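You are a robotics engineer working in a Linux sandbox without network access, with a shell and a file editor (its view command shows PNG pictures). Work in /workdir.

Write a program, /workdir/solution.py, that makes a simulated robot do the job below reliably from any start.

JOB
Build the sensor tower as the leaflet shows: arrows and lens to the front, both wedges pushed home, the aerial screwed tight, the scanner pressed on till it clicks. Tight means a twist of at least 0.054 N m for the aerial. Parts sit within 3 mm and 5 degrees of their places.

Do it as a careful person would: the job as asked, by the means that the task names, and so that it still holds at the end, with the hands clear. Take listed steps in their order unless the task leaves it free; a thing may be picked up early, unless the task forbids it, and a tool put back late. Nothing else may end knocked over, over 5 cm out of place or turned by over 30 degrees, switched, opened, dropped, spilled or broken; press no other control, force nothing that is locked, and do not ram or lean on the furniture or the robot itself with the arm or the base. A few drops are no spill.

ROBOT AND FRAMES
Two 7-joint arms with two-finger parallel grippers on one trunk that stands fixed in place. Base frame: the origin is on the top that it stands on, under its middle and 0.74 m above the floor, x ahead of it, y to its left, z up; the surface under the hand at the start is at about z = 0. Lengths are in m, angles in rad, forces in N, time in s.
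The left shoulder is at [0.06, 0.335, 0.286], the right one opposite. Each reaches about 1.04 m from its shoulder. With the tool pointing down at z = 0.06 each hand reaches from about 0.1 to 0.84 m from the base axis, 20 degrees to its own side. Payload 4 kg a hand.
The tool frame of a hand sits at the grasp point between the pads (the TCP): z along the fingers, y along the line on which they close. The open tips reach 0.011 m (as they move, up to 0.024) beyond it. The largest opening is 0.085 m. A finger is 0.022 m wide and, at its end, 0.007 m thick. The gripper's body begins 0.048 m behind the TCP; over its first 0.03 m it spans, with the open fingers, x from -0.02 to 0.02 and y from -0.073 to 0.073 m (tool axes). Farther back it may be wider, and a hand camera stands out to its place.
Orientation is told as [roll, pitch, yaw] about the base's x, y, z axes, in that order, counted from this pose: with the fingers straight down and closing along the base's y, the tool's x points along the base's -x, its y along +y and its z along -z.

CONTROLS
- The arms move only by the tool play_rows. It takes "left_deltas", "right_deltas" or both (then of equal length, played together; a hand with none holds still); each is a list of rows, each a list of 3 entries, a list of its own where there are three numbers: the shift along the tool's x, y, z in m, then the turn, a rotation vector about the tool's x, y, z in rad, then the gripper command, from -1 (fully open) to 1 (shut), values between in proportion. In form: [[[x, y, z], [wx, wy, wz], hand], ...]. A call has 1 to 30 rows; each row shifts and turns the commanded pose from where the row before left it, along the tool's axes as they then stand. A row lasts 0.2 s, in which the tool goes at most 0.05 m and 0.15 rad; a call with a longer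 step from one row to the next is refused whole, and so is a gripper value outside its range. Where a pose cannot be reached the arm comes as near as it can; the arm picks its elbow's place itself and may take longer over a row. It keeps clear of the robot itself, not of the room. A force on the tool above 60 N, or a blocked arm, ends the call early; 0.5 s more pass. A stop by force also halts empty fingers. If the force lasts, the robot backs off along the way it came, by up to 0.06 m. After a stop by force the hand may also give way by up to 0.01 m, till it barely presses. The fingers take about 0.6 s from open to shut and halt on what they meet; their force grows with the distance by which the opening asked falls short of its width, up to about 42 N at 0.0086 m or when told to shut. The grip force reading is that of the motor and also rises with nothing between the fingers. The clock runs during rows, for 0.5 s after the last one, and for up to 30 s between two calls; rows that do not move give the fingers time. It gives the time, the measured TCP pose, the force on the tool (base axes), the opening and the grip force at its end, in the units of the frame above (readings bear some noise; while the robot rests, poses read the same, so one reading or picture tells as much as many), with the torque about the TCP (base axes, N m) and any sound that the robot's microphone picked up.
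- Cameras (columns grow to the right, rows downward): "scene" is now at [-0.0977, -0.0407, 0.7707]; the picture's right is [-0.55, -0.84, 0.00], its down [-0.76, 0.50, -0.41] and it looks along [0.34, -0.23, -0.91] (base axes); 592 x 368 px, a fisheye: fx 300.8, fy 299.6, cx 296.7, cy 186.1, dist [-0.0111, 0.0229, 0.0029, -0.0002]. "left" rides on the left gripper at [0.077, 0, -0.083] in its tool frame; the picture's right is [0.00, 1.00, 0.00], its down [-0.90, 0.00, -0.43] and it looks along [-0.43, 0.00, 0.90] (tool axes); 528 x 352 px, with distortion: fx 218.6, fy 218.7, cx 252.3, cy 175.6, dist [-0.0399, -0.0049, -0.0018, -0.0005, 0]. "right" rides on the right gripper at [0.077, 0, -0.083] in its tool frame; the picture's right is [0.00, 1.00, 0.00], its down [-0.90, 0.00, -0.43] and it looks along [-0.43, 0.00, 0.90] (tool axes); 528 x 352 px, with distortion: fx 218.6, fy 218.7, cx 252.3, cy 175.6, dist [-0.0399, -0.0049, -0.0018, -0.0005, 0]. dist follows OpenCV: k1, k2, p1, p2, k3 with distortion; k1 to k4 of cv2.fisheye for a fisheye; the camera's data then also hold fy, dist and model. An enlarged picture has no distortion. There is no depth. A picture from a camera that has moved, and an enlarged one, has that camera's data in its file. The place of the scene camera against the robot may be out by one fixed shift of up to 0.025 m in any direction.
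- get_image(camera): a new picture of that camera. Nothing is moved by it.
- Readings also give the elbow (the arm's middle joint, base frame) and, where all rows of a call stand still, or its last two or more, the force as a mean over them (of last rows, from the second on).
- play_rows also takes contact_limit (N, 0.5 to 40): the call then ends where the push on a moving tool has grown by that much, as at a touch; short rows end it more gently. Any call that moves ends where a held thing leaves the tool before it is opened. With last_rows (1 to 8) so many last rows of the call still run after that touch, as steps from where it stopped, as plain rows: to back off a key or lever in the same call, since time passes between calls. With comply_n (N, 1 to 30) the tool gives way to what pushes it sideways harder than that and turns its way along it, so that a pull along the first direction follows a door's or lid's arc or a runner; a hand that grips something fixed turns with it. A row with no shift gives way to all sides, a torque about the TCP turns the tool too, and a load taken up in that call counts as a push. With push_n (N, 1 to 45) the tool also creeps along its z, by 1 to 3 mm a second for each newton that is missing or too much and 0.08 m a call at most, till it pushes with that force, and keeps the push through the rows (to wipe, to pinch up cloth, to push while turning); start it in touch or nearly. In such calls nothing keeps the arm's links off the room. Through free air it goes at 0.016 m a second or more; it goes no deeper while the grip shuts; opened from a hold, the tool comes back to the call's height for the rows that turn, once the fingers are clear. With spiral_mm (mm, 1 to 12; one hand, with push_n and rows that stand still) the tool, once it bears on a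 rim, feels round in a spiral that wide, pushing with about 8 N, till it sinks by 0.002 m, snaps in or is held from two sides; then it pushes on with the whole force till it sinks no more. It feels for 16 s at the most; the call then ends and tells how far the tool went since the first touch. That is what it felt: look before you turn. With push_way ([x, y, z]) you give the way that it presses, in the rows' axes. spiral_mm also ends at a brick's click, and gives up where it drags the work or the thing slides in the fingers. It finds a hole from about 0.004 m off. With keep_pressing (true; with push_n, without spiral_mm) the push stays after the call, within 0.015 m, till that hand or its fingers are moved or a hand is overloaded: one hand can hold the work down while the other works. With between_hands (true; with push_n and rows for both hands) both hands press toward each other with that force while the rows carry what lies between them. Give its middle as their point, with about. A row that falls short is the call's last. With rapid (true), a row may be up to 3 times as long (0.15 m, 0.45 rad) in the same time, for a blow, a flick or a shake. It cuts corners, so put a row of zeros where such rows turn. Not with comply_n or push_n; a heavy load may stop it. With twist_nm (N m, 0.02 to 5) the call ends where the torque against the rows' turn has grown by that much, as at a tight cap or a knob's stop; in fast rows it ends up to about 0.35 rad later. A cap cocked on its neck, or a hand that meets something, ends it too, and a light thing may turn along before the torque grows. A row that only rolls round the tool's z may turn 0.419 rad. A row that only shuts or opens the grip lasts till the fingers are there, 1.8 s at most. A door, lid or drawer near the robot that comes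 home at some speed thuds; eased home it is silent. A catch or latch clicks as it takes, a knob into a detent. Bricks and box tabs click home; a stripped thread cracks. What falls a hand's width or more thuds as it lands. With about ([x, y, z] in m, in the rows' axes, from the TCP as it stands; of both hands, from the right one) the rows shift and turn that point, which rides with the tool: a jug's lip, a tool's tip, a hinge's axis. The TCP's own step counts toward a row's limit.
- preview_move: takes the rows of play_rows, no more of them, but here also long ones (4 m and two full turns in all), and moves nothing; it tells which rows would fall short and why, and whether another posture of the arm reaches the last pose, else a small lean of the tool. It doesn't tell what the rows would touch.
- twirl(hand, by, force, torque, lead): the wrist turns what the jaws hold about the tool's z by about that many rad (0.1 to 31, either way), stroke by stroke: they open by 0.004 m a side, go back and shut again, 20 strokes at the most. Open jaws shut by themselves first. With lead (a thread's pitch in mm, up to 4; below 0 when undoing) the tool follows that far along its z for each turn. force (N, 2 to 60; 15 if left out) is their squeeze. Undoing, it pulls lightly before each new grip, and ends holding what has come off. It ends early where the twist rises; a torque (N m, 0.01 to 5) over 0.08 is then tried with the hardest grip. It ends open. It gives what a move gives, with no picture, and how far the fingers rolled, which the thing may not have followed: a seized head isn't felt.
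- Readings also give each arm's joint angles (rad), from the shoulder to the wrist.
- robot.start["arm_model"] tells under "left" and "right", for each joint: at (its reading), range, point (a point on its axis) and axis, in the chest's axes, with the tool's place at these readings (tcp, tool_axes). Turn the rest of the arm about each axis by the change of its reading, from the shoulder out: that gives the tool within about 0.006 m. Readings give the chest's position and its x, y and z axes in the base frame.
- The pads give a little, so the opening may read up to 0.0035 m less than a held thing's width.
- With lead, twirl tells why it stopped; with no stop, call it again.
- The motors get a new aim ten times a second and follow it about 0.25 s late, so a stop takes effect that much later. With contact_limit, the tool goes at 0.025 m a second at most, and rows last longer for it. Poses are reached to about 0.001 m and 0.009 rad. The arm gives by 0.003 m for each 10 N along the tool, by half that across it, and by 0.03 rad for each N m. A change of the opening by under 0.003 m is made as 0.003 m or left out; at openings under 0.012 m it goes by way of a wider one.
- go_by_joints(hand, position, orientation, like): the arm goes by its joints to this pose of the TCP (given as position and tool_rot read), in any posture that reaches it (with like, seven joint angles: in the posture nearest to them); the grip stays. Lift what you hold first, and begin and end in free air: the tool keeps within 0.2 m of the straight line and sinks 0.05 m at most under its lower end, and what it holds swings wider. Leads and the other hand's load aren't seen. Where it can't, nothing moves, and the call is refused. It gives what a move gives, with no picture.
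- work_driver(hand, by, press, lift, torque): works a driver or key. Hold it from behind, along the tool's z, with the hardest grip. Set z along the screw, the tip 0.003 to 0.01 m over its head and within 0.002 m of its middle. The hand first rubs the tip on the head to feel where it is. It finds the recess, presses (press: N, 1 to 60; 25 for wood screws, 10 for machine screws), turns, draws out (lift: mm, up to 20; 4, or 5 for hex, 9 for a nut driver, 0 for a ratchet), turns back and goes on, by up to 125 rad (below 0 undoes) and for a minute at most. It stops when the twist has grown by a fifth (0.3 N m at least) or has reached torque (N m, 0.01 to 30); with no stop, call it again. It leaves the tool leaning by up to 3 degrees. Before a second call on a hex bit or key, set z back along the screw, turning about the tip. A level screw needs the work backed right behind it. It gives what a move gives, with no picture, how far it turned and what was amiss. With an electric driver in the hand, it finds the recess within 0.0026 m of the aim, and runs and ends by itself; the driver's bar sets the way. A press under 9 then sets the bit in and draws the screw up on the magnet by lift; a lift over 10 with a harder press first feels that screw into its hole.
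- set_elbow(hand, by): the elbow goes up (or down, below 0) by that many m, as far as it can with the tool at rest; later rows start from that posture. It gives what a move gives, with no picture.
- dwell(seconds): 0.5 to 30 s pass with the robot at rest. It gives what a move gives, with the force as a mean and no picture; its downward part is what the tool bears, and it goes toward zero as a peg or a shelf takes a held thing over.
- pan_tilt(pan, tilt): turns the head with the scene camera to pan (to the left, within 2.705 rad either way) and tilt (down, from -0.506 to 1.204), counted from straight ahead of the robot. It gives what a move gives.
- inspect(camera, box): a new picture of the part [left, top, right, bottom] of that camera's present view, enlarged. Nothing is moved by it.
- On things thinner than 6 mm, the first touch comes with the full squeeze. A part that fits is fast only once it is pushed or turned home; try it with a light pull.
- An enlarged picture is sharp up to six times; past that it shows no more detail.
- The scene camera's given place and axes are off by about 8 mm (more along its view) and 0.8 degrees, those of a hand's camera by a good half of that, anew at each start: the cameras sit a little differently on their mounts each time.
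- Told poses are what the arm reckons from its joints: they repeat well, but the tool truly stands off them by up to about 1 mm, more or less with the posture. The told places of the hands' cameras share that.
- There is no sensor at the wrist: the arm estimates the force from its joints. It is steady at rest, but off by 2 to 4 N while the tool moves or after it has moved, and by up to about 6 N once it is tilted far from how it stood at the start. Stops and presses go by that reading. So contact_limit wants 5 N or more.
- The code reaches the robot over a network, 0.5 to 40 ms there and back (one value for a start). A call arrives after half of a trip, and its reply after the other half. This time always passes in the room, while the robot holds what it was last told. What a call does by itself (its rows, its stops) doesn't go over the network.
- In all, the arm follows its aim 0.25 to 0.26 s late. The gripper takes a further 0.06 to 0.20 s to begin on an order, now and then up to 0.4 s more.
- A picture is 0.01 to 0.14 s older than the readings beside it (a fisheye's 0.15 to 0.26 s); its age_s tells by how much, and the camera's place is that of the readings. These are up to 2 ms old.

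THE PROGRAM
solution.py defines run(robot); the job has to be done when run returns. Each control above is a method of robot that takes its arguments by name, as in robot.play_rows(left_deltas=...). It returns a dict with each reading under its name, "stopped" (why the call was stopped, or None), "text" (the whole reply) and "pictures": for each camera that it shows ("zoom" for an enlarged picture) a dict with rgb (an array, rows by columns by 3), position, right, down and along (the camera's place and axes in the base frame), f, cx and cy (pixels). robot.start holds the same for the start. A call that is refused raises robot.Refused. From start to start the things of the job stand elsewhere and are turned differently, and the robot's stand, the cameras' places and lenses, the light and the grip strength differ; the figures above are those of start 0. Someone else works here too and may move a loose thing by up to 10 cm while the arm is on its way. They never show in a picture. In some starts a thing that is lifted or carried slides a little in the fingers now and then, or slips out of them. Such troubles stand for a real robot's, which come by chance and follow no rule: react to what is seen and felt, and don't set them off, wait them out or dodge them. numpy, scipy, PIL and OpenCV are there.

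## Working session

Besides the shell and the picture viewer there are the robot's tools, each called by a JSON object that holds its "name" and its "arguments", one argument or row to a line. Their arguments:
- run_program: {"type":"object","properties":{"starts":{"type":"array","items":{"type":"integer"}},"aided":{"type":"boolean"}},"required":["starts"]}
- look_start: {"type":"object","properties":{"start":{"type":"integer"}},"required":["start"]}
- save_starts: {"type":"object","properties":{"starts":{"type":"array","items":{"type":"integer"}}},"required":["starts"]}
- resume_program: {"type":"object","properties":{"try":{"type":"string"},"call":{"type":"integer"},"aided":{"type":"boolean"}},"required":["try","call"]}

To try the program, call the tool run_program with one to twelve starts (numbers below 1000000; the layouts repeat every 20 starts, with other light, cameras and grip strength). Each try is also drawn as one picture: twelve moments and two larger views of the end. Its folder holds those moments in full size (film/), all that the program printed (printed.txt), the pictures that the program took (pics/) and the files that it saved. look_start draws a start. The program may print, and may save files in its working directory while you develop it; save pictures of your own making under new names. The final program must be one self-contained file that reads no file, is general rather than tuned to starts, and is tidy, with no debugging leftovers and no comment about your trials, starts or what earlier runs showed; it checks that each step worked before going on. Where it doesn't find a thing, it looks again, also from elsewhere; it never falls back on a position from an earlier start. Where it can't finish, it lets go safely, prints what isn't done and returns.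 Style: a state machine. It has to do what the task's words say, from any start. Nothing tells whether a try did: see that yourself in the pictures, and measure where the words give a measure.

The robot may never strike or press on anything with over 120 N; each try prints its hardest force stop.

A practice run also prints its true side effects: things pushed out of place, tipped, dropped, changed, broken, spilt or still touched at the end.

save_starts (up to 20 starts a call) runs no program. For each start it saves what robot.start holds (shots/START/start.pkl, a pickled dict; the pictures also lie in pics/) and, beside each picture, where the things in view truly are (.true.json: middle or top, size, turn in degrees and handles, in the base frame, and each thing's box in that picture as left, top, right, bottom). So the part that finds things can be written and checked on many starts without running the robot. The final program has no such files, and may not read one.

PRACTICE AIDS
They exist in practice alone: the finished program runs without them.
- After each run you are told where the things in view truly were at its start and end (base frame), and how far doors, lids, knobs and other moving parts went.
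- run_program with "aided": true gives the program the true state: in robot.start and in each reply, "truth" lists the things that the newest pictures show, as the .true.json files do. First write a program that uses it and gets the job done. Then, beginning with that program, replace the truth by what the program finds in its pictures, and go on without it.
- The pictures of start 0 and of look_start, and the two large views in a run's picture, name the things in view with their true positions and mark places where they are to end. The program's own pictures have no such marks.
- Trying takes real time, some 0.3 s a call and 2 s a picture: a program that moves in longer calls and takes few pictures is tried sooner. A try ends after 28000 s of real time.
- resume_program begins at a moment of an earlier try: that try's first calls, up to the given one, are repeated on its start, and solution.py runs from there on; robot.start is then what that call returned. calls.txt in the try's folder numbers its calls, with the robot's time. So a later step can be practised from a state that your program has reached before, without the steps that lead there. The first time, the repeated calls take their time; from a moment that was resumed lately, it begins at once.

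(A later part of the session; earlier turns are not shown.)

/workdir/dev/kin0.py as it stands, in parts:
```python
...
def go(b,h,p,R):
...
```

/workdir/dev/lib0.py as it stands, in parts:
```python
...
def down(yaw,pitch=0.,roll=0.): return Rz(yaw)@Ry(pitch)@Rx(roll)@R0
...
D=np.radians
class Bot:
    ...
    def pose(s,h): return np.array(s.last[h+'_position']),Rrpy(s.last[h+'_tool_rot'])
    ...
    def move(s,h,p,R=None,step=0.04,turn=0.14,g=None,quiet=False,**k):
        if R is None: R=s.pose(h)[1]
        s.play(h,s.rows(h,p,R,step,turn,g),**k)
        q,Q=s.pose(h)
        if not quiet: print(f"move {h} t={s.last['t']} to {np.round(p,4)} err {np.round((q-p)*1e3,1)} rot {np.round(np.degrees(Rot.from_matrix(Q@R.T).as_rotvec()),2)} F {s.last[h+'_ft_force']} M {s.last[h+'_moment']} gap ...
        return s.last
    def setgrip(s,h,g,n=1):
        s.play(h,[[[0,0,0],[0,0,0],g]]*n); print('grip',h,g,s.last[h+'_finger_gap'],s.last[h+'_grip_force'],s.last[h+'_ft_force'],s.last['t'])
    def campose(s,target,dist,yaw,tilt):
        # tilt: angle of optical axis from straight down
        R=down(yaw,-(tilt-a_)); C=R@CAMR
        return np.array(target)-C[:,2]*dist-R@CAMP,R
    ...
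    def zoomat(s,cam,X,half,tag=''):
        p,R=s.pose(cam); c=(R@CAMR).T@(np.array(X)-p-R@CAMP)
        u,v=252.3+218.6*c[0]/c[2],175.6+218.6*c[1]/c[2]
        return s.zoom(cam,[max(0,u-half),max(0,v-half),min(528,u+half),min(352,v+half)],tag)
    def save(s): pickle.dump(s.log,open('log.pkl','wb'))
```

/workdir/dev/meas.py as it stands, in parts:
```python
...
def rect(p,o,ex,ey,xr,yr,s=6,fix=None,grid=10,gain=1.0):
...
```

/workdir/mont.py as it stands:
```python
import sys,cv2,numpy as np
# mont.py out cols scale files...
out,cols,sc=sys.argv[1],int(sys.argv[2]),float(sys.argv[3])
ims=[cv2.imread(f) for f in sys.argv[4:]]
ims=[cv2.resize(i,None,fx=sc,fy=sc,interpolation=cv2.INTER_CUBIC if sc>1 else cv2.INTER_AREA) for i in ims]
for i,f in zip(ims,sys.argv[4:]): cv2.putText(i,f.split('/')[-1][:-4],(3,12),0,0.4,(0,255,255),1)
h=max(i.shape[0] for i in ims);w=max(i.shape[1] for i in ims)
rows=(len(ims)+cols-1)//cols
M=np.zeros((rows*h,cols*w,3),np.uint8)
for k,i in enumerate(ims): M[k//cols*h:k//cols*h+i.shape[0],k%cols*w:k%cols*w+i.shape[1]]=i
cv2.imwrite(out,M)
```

View /workdir/m.png

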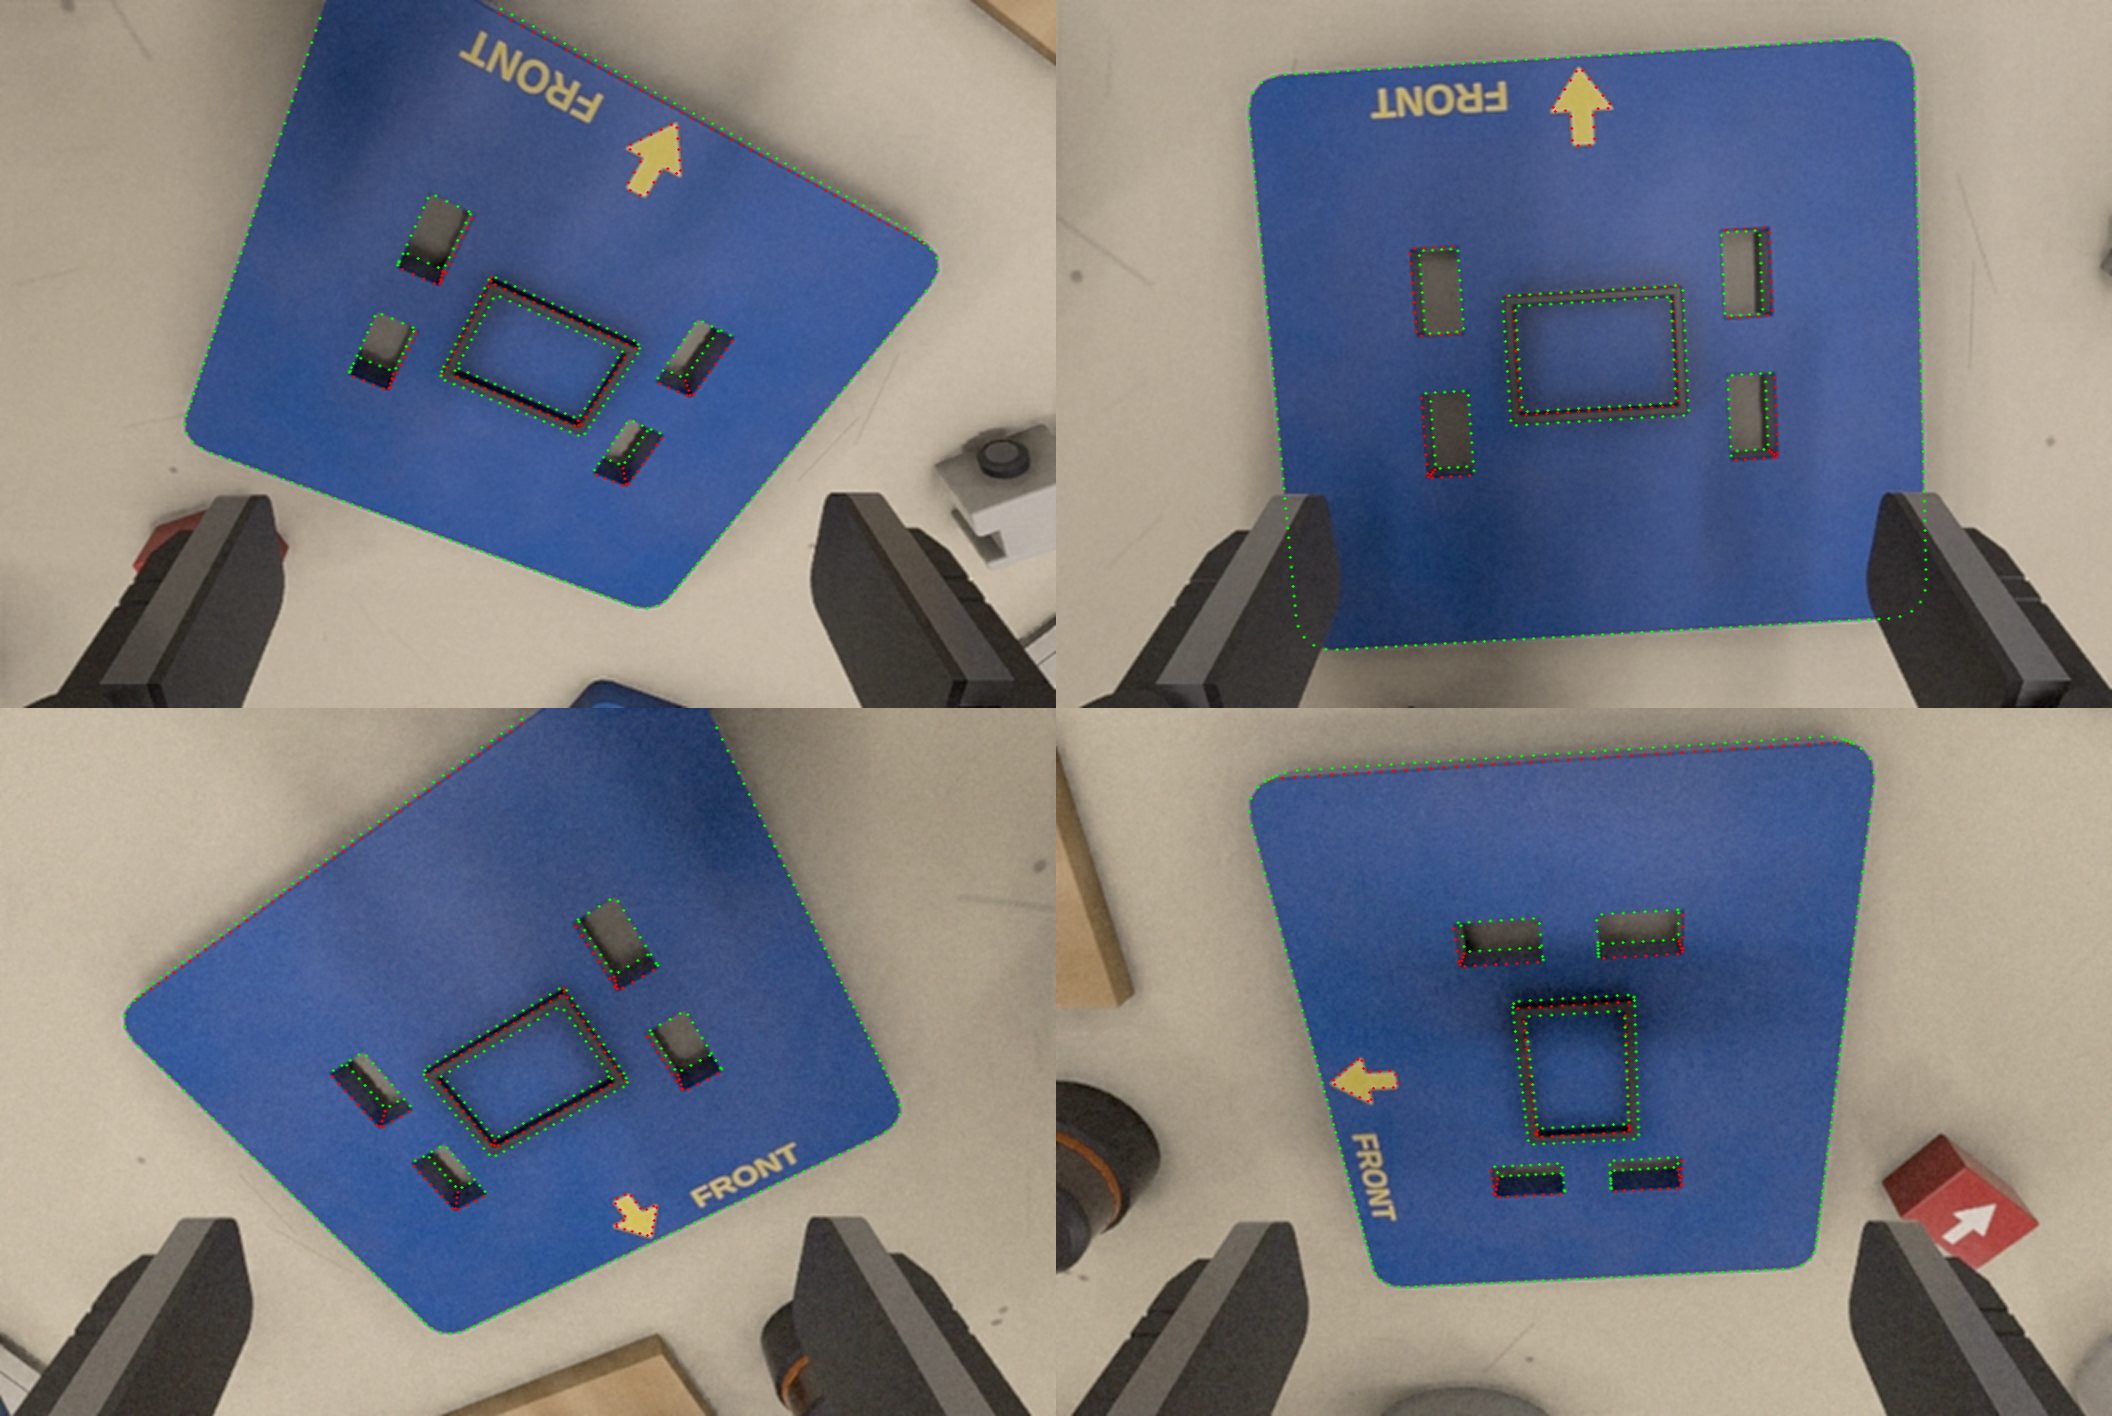

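```bash
cd /workdir; cat > t4.py <<'E'
exec(open('dev/meas.py').read())
log=pickle.load(open('runs/006_start0/log.pkl','rb'))
x=pickle.load(open('cal0.pkl','rb')); fix={'right':x[4:10],'left':x[10:16]}
ims=[]
for tag,zb in (('wall_side',0.135-0.012),('rear_side',0.068),('front_side',0.068)):
    e=[e for e in log if e['tag']==tag][0]; p=np.array(e['read']['left_position'])
    if tag[0]=='f': p=p+[0.03,0,0]
    ims.append(rect(e['pic'],p+[0,-0.0065,-zb],[1,0,0],[0,0,1],(-70,70),(-5,125 if tag[0]=='w' else 80),s=6.5,fix=fix['right'],gain=1.6))
a=np.vstack(ims[1:]); b=np.zeros_like(a); b[:ims[0].shape[0]]=ims[0]
cv2.imwrite('m.png',np.hstack([b,a]))
g=[e for e in log if e['tag']=='grip']
ims=[]
for e,dy in zip(g,(0,-0.0,0,0,0)):
    p=np.array(e['read']['left_position'])
    ims.append(rect(e['pic'],p+[0,dy,0],[1,0,0],[0,0,1],(-110,90),(-30,200),s=3,fix=fix['right'],gain=1.8))
ims.append(ims[0]*0)
cv2.imwrite('m2.png',np.vstack([np.hstack(ims[:3]),np.hstack(ims[3:])]))
E
python3 t4.py
```

```text
(no output)
```

View /workdir/m.png

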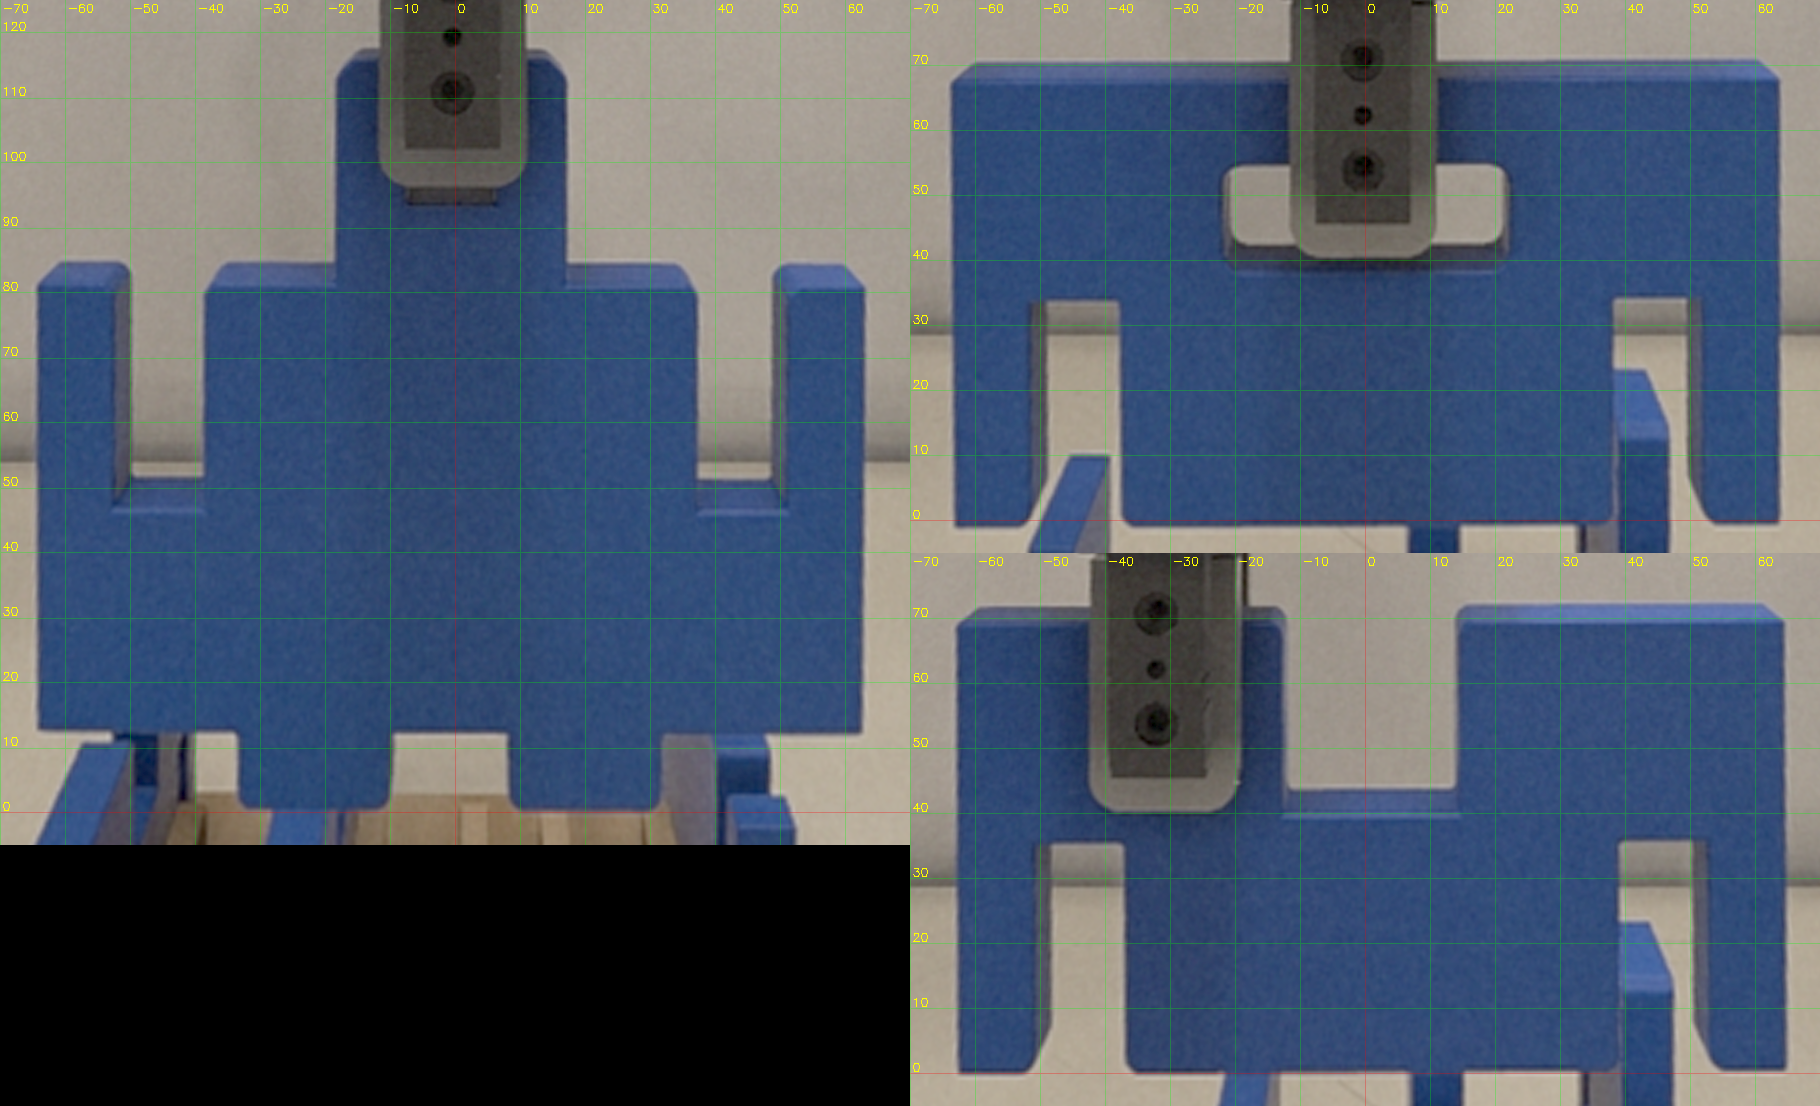

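View /workdir/m2.png

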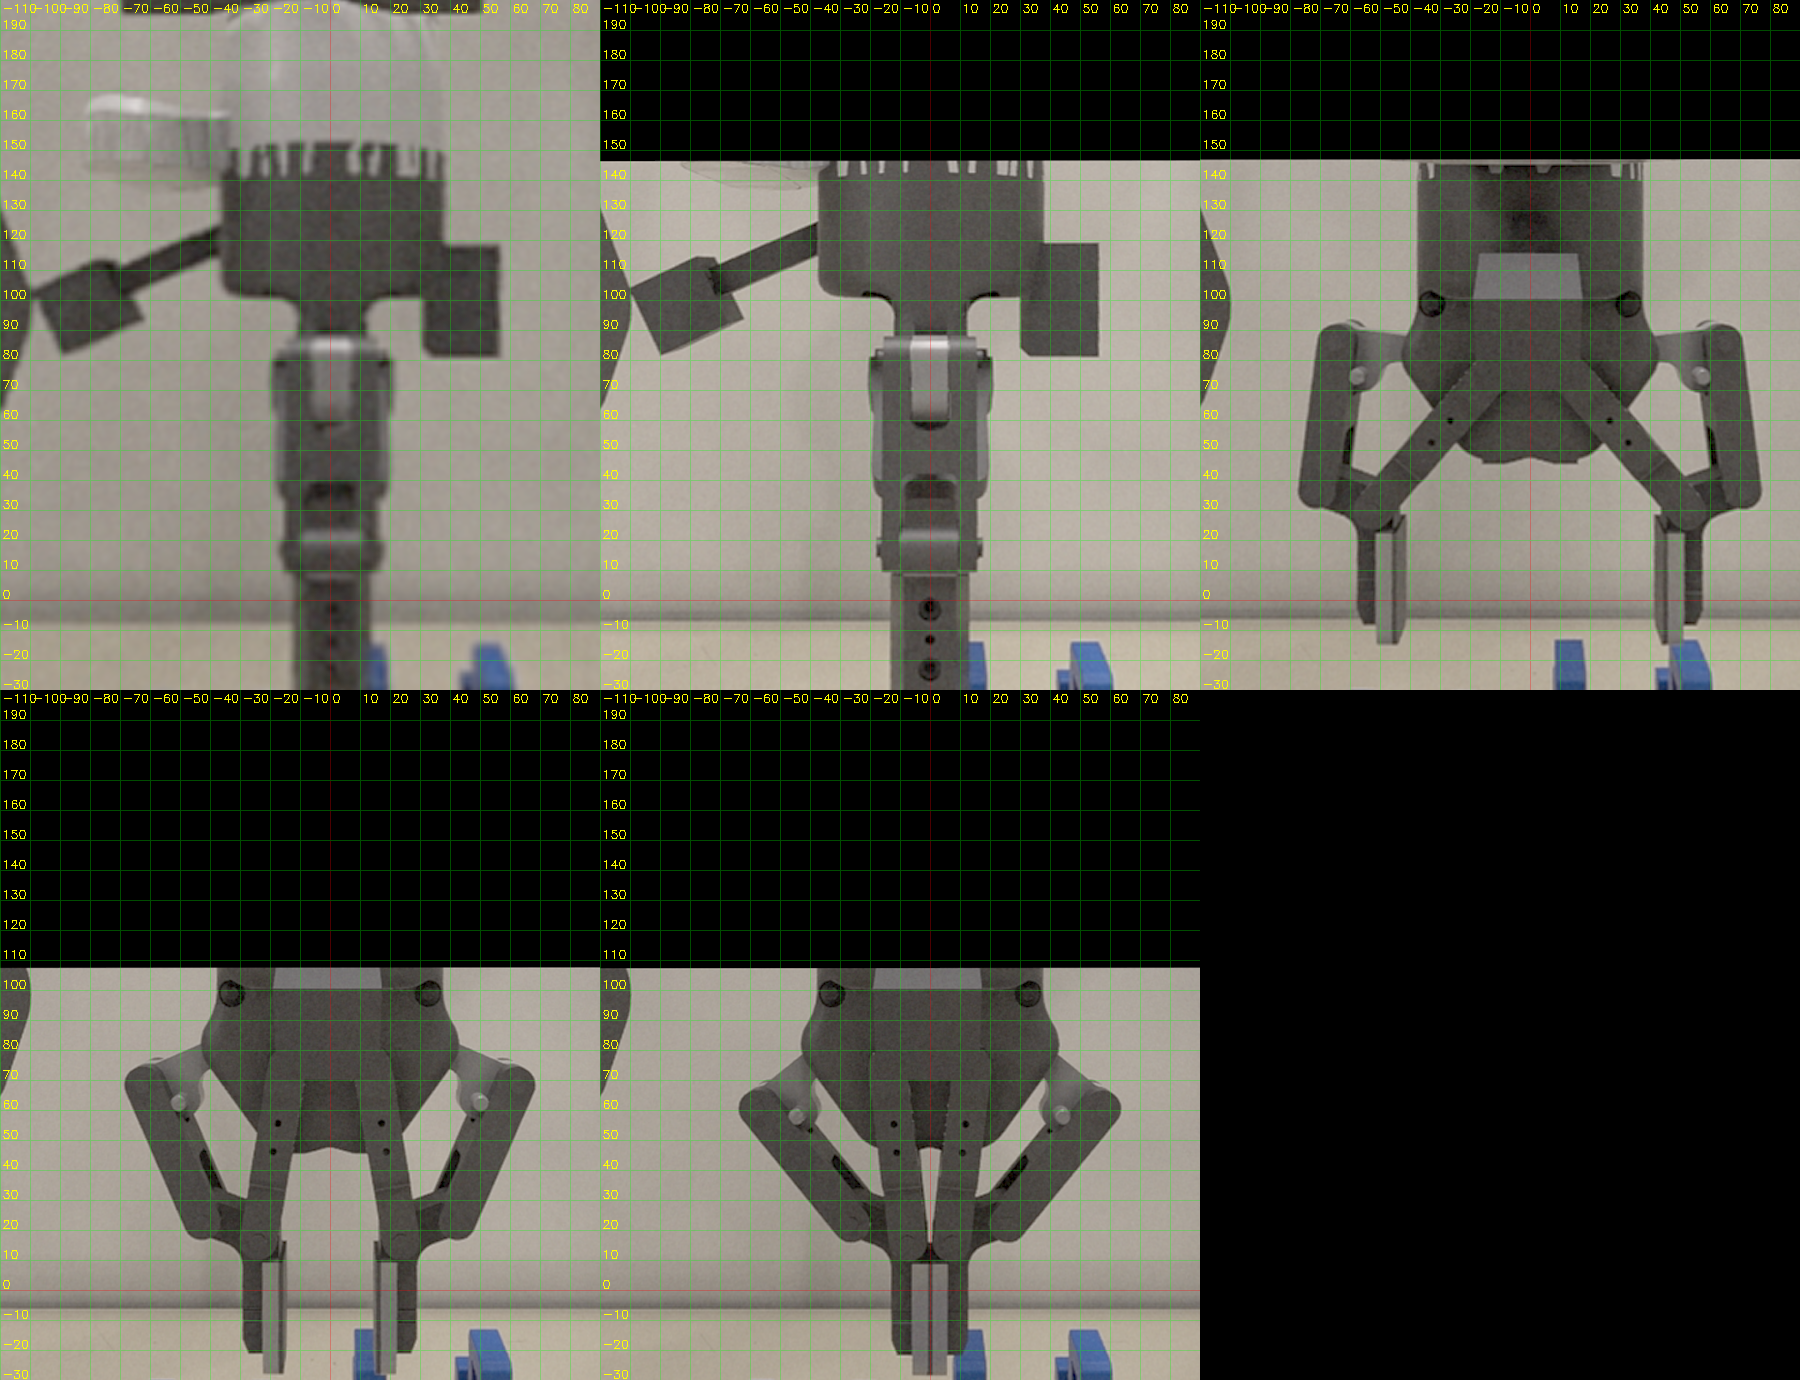

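```bash
cd /workdir; cat > dev/e4.py <<'E'
def run(robot):
    b=Bot(robot)
    L,R_='left','right'
    park={L:[0.30,0.33,0.33],R_:[0.30,-0.42,0.33]}
    go(b,L,park[L],down(D(90)))
    def view(h,X,d,yaw,tilt,half,tag):
        p,R=b.campose(X,d,D(yaw),D(tilt))
        if go(b,h,p,R): b.zoomat(h,X,half,tag)
    for yaw,tilt in ((-90,5),(-120,45),(-45,50)):
        view(R_,[0.405,-0.272,0.012],0.23,yaw,tilt,85,'roof')
        b.zoomat(R_,[0.453,-0.328,0.018],30,'stud')
    for yaw,tilt in ((-97,0),(-70,45),(-150,45)):
        view(R_,[0.328,-0.436,0.013],0.19,yaw,tilt,32,'wedge')
    for yaw,tilt in ((-120,20),(-200,25)):
        view(R_,[0.167,-0.197,0.011],0.19,yaw,tilt,36,'gyro')
    for yaw,tilt in ((-30,20),(-100,50),(-190,30)):
        view(R_,[0.406,-0.02,0.015],0.19,yaw,tilt,36,'camera')
    for yaw,tilt in ((-240,35),):
        view(R_,[0.189,0.128,0.024],0.2,yaw,tilt,45,'scanner')
    go(b,R_,[0.35,-0.15,0.28],down(D(-90)))
    for yaw,tilt in ((0,25),(90,30),(45,30)):
        view(L,[0.35,0.18,0.04],0.29,yaw,tilt,110,'holder')
    b.zoomat(L,[0.4,0.103,0.05],45,'aerial')
    # show things
    X=np.array([0.36,0.06,0.21])
    p,R=b.campose(X,0.2,D(90),D(80))
    go(b,R_,p,R)
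    for name,c,z,yaw,g0 in [('camera',[0.406,-0.02],0.043,-122+180,-0.5),('scanner',[0.189,0.128],0.05,90,-1)]:
        g=np.array([c[0],c[1],z]); yaw=D(yaw)
        if name=='camera': go(b,R_,[0.35,-0.25,0.28],down(D(90)))
        go(b,L,g+[0,0,0.15],down(yaw))
        b.setgrip(L,g0)
        b.move(L,g,step=0.02,R=down(yaw))
        b.setgrip(L,1)
        b.move(L,g+[0,0,0.15],step=0.02,R=down(yaw))
        go(b,L,X+[0,0,0.03],down(D(90)))
        if name=='camera': go(b,R_,p,R)
        b.zoomat(L,b.pose(L)[0]+[0,0,-0.03],45,name+'_held')
        b.zoomat(R_,X,40,name+'_side')
        for Rr in ([down(0),down(D(180))] if name=='camera' else [])+[down(D(90),D(40))]:
            go(b,L,X-Rr[:,2]*0.03,Rr)
            b.zoomat(R_,X,40,name+'_side')
        if name=='scanner':
            Rr=down(D(90),D(65)); go(b,L,X-Rr[:,2]*0.03,Rr)
            b.zoomat(R_,X,40,name+'_side')
        if name=='camera': go(b,R_,[0.35,-0.25,0.28],down(D(90)))
        go(b,L,g+[0,0,0.15],down(yaw))
        b.move(L,g+[0,0,0.03],down(yaw))
        b.move(L,g,down(yaw),step=0.01,contact_limit=10)
        b.setgrip(L,g0)
        b.move(L,g+[0,0,0.15],down(yaw))
        if name=='camera': go(b,L,park[L],down(D(90))); go(b,R_,p,R)
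    # wedge by the right hand, seen by the left
    go(b,L,park[L],down(D(90)))
    g=np.array([0.328,-0.436,0.04]); yaw=D(-97); g[:2]+=0.011*np.array([np.cos(yaw),np.sin(yaw)])
    go(b,R_,g+[0,0,0.15],down(yaw)); b.setgrip(R_,0.2); b.move(R_,g,down(yaw),step=0.02); b.setgrip(R_,1)
    b.zoomat(R_,g+[0,0,-0.02],45,'wedge_held')
    b.move(R_,g+[0,0,0.15],down(yaw))
    X=np.array([0.36,-0.06,0.21])
    go(b,R_,X+[0,0,0.03],down(0))
    p,R=b.campose(X,0.17,D(-90),D(85))
    go(b,L,p,R); b.zoomat(L,X,34,'wedge_side')
    b.save()
E
cat dev/lib0.py dev/kin0.py dev/e4.py > solution.py
```

```text
(no output)
```

{"name": "run_program", "arguments": {
  "starts": [0],
  "aided": true
}}

```text
start 0: the program ran to its end; ended at 198 s after 84 calls; force stops 0; side effects: tw key b is still touched; picture: runs/007_start0/film.png
truly, at the start (base frame, m): tower base middle [0.229, -0.056, 0.011], turned -177.0 degrees; gyro module middle [0.167, -0.197, 0.011], turned 52.0 degrees; tabbed side wall middle [0.375, 0.195, 0.07], turned -90.0 degrees; tabbed side wall middle [0.425, 0.195, 0.07], turned -90.0 degrees; notched front panel middle [0.275, 0.195, 0.047], turned -90.0 degrees; windowed rear panel middle [0.325, 0.195, 0.047], turned -90.0 degrees; camera middle [0.406, -0.02, 0.015], turned -122.0 degrees; roof plate middle [0.405, -0.272, 0.012], turned -88.0 degrees; wedge middle [0.294, -0.314, 0.013], turned -118.0 degrees; wedge middle [0.328, -0.436, 0.013], turned -97.0 degrees; laser scanner middle [0.189, 0.128, 0.024], turned -82.0 degrees; aerial middle [0.4, 0.103, 0.055], turned -90.0 degrees; leaflet middle [0.584, -0.055, 0.133], turned -90.0 degrees; panel holder middle [0.35, 0.18, 0.017], turned -90.0 degrees
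truly, at the end (base frame, m): tower base middle [0.229, -0.056, 0.011], turned -177.0 degrees; gyro module middle [0.167, -0.197, 0.011], turned 52.0 degrees; tabbed side wall middle [0.375, 0.195, 0.07], turned -90.0 degrees; tabbed side wall middle [0.425, 0.195, 0.07], turned -90.0 degrees; notched front panel middle [0.275, 0.195, 0.047], turned -90.0 degrees; windowed rear panel middle [0.325, 0.195, 0.047], turned -90.0 degrees; camera middle [0.404, -0.018, 0.015], turned -122.0 degrees; roof plate middle [0.405, -0.272, 0.012], turned -88.0 degrees; wedge middle [0.294, -0.314, 0.013], turned -118.0 degrees; wedge middle [0.348, -0.06, 0.213], turned -1.0 degrees; laser scanner middle [0.189, 0.127, 0.024], turned -82.0 degrees; aerial middle [0.4, 0.103, 0.055], turned -90.0 degrees; leaflet middle [0.584, -0.055, 0.133], turned -90.0 degrees; panel holder middle [0.35, 0.18, 0.017], turned -90.0 degrees
223] err [0.  0.  0.2] rot [-0.32  0.14 -0.01] dq [-0.03  0.01 -0.04  0.    0.   -0.01 -0.  ] q [-0.13  0.51  0.    2.32 -1.31  1.19  2.81] F [-1.6, 0.2, -2.7] None
scanner_side 4.42 times; it has an f, cx and cy of its own (354, 528, 3) 965.5 265.3 174.8
REFUSED left [0.189 0.128 0.2  ] [ 1.   -0.01  0.    2.26 -0.    0.89  0.57] it found no way there; nothing moved
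move left t=164.2 to [0.189 0.128 0.08 ] err [ 0.2  1.4 -0.4] rot [ 0.29 -0.4   0.13] F [-1.3, 0.7, -2.1] M [-0.08, -0.33, 0.39] gap 0.0474 gf 41.1 q [1.438, 0.346, 0.545, 2.491, -0.456, 0.387, 1.075]
move left t=165.9 to [0.189 0.128 0.05 ] err [ 0.  -0.2  1.1] rot [-0.    0.17  0.18] F [-0.7, 0.0, 1.0] M [-0.05, -0.08, 0.28] gap 0.0474 gf 41.4 q [1.262, 0.442, 0.346, 2.513, -0.613, 0.258, 1.216]
grip left -1 0.0851 0.0 [-1.1, 0.5, -1.1] 167.0
move left t=168.3 to [0.189 0.128 0.2  ] err [0.1 0.9 0.2] rot [-0.17 -0.    0.18] F [-2.1, 0.1, -1.0] M [-0.01, -0.35, 0.08] gap 0.0851 gf 0.1 q [1.691, -0.044, 0.684, 2.281, 0.033, 0.892, 0.539]
go left t=173.4 [0.3  0.33 0.33] err [ 0.  -0.2 -0.1] rot [-0.   -0.11 -0.1 ] dq [ 0.02 -0.    0.02  0.    0.    0.   -0.  ] q [-0.01 -0.16  0.    1.93 -0.    1.37  1.58] F [-1.9, 0.3, -0.9] None
go right t=181.7 [ 0.327 -0.447  0.19 ] err [-0.1  0.2  0. ] rot [ 0.17 -0.02  0.23] dq [ 0.06 -0.    0.06  0.   -0.01  0.    0.02] q [-0.42  0.12  0.    2.15 -0.    0.86  1.87] F [0.4, 2.2, 0.1] None
grip right 0.2 0.0344 0.0 [0.4, 2.2, 0.1] 183.0
move right t=185.1 to [ 0.3267 -0.4469  0.04  ] err [-0.6 -0.5  0.3] rot [-0.01 -0.11 -0.4 ] F [-1.0, 2.0, 0.8] M [-0.48, -0.22, 0.06] gap 0.0344 gf 0.0 q [-0.424, 0.511, -0.003, 2.358, 0.002, 0.271, 1.862]
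grip right 1 0.0129 41.3 [-1.0, 2.0, 0.8] 186.2
wedge_held 3.89 times; it has an f, cx and cy of its own (354, 528, 3) 851.4 261.0 10.1
move right t=187.6 to [ 0.3267 -0.4469  0.19  ] err [ 0.4  0.7 -0.2] rot [-0.32  0.21  0.23] F [-0.2, -0.4, -0.8] M [0.06, -0.16, 0.19] gap 0.0129 gf 41.9 q [-0.429, 0.126, -0.023, 2.15, 0.012, 0.866, 1.852]
go right t=191.2 [ 0.36 -0.06  0.24] err [-0.4  0.  -0.3] rot [ 0.11 -0.17 -0.23] dq [ 0.01 -0.    0.01  0.01 -0.   -0.01 -0.  ] q [ 0.73  0.29  0.    1.74 -0.    1.11  2.41] F [0.4, 0.3, -0.8] None
go left t=198.1 [ 0.36  -0.001  0.249] err [0.1 0.1 0.4] rot [ 0.05  0.06 -0.28] dq [-0.01  0.   -0.   -0.01  0.01  0.   -0.  ] q [ 0.21  0.37  0.    2.26 -1.46  1.01 -0.61] F [-0.7, 1.1, -0.2] None
wedge_side 5.20 times; it has an f, cx and cy of its own (354, 528, 3) 1137.2 260.0 179.9
```

```bash
cd /workdir; grep -E "REFUS|NO IK|STOP" runs/007_start0/printed.txt | cut -c1-200 | head -50; P=$(ls runs/007_start0/pics/*.png | grep -v 000_); python3 mont.py m.png 4 0.9 $(echo "$P" | head -19);  python3 mont.py m2.png 3 1.2 $(echo "$P" | tail -n +20)
```

```text
NO IK right [ 0.16513105 -0.20023711  0.09956757] [ 1.56  0.09  0.8   2.75 -0.36  0.26  0.63]
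NO IK right [ 0.17075454 -0.19836654  0.09955633] [ 1.57  0.16  0.8   2.66 -0.29  0.38 -0.86]
REFUSED left [0.189 0.128 0.2  ] [ 1.   -0.01  0.    2.26 -0.    0.89  0.57] it found no way there; nothing moved
```

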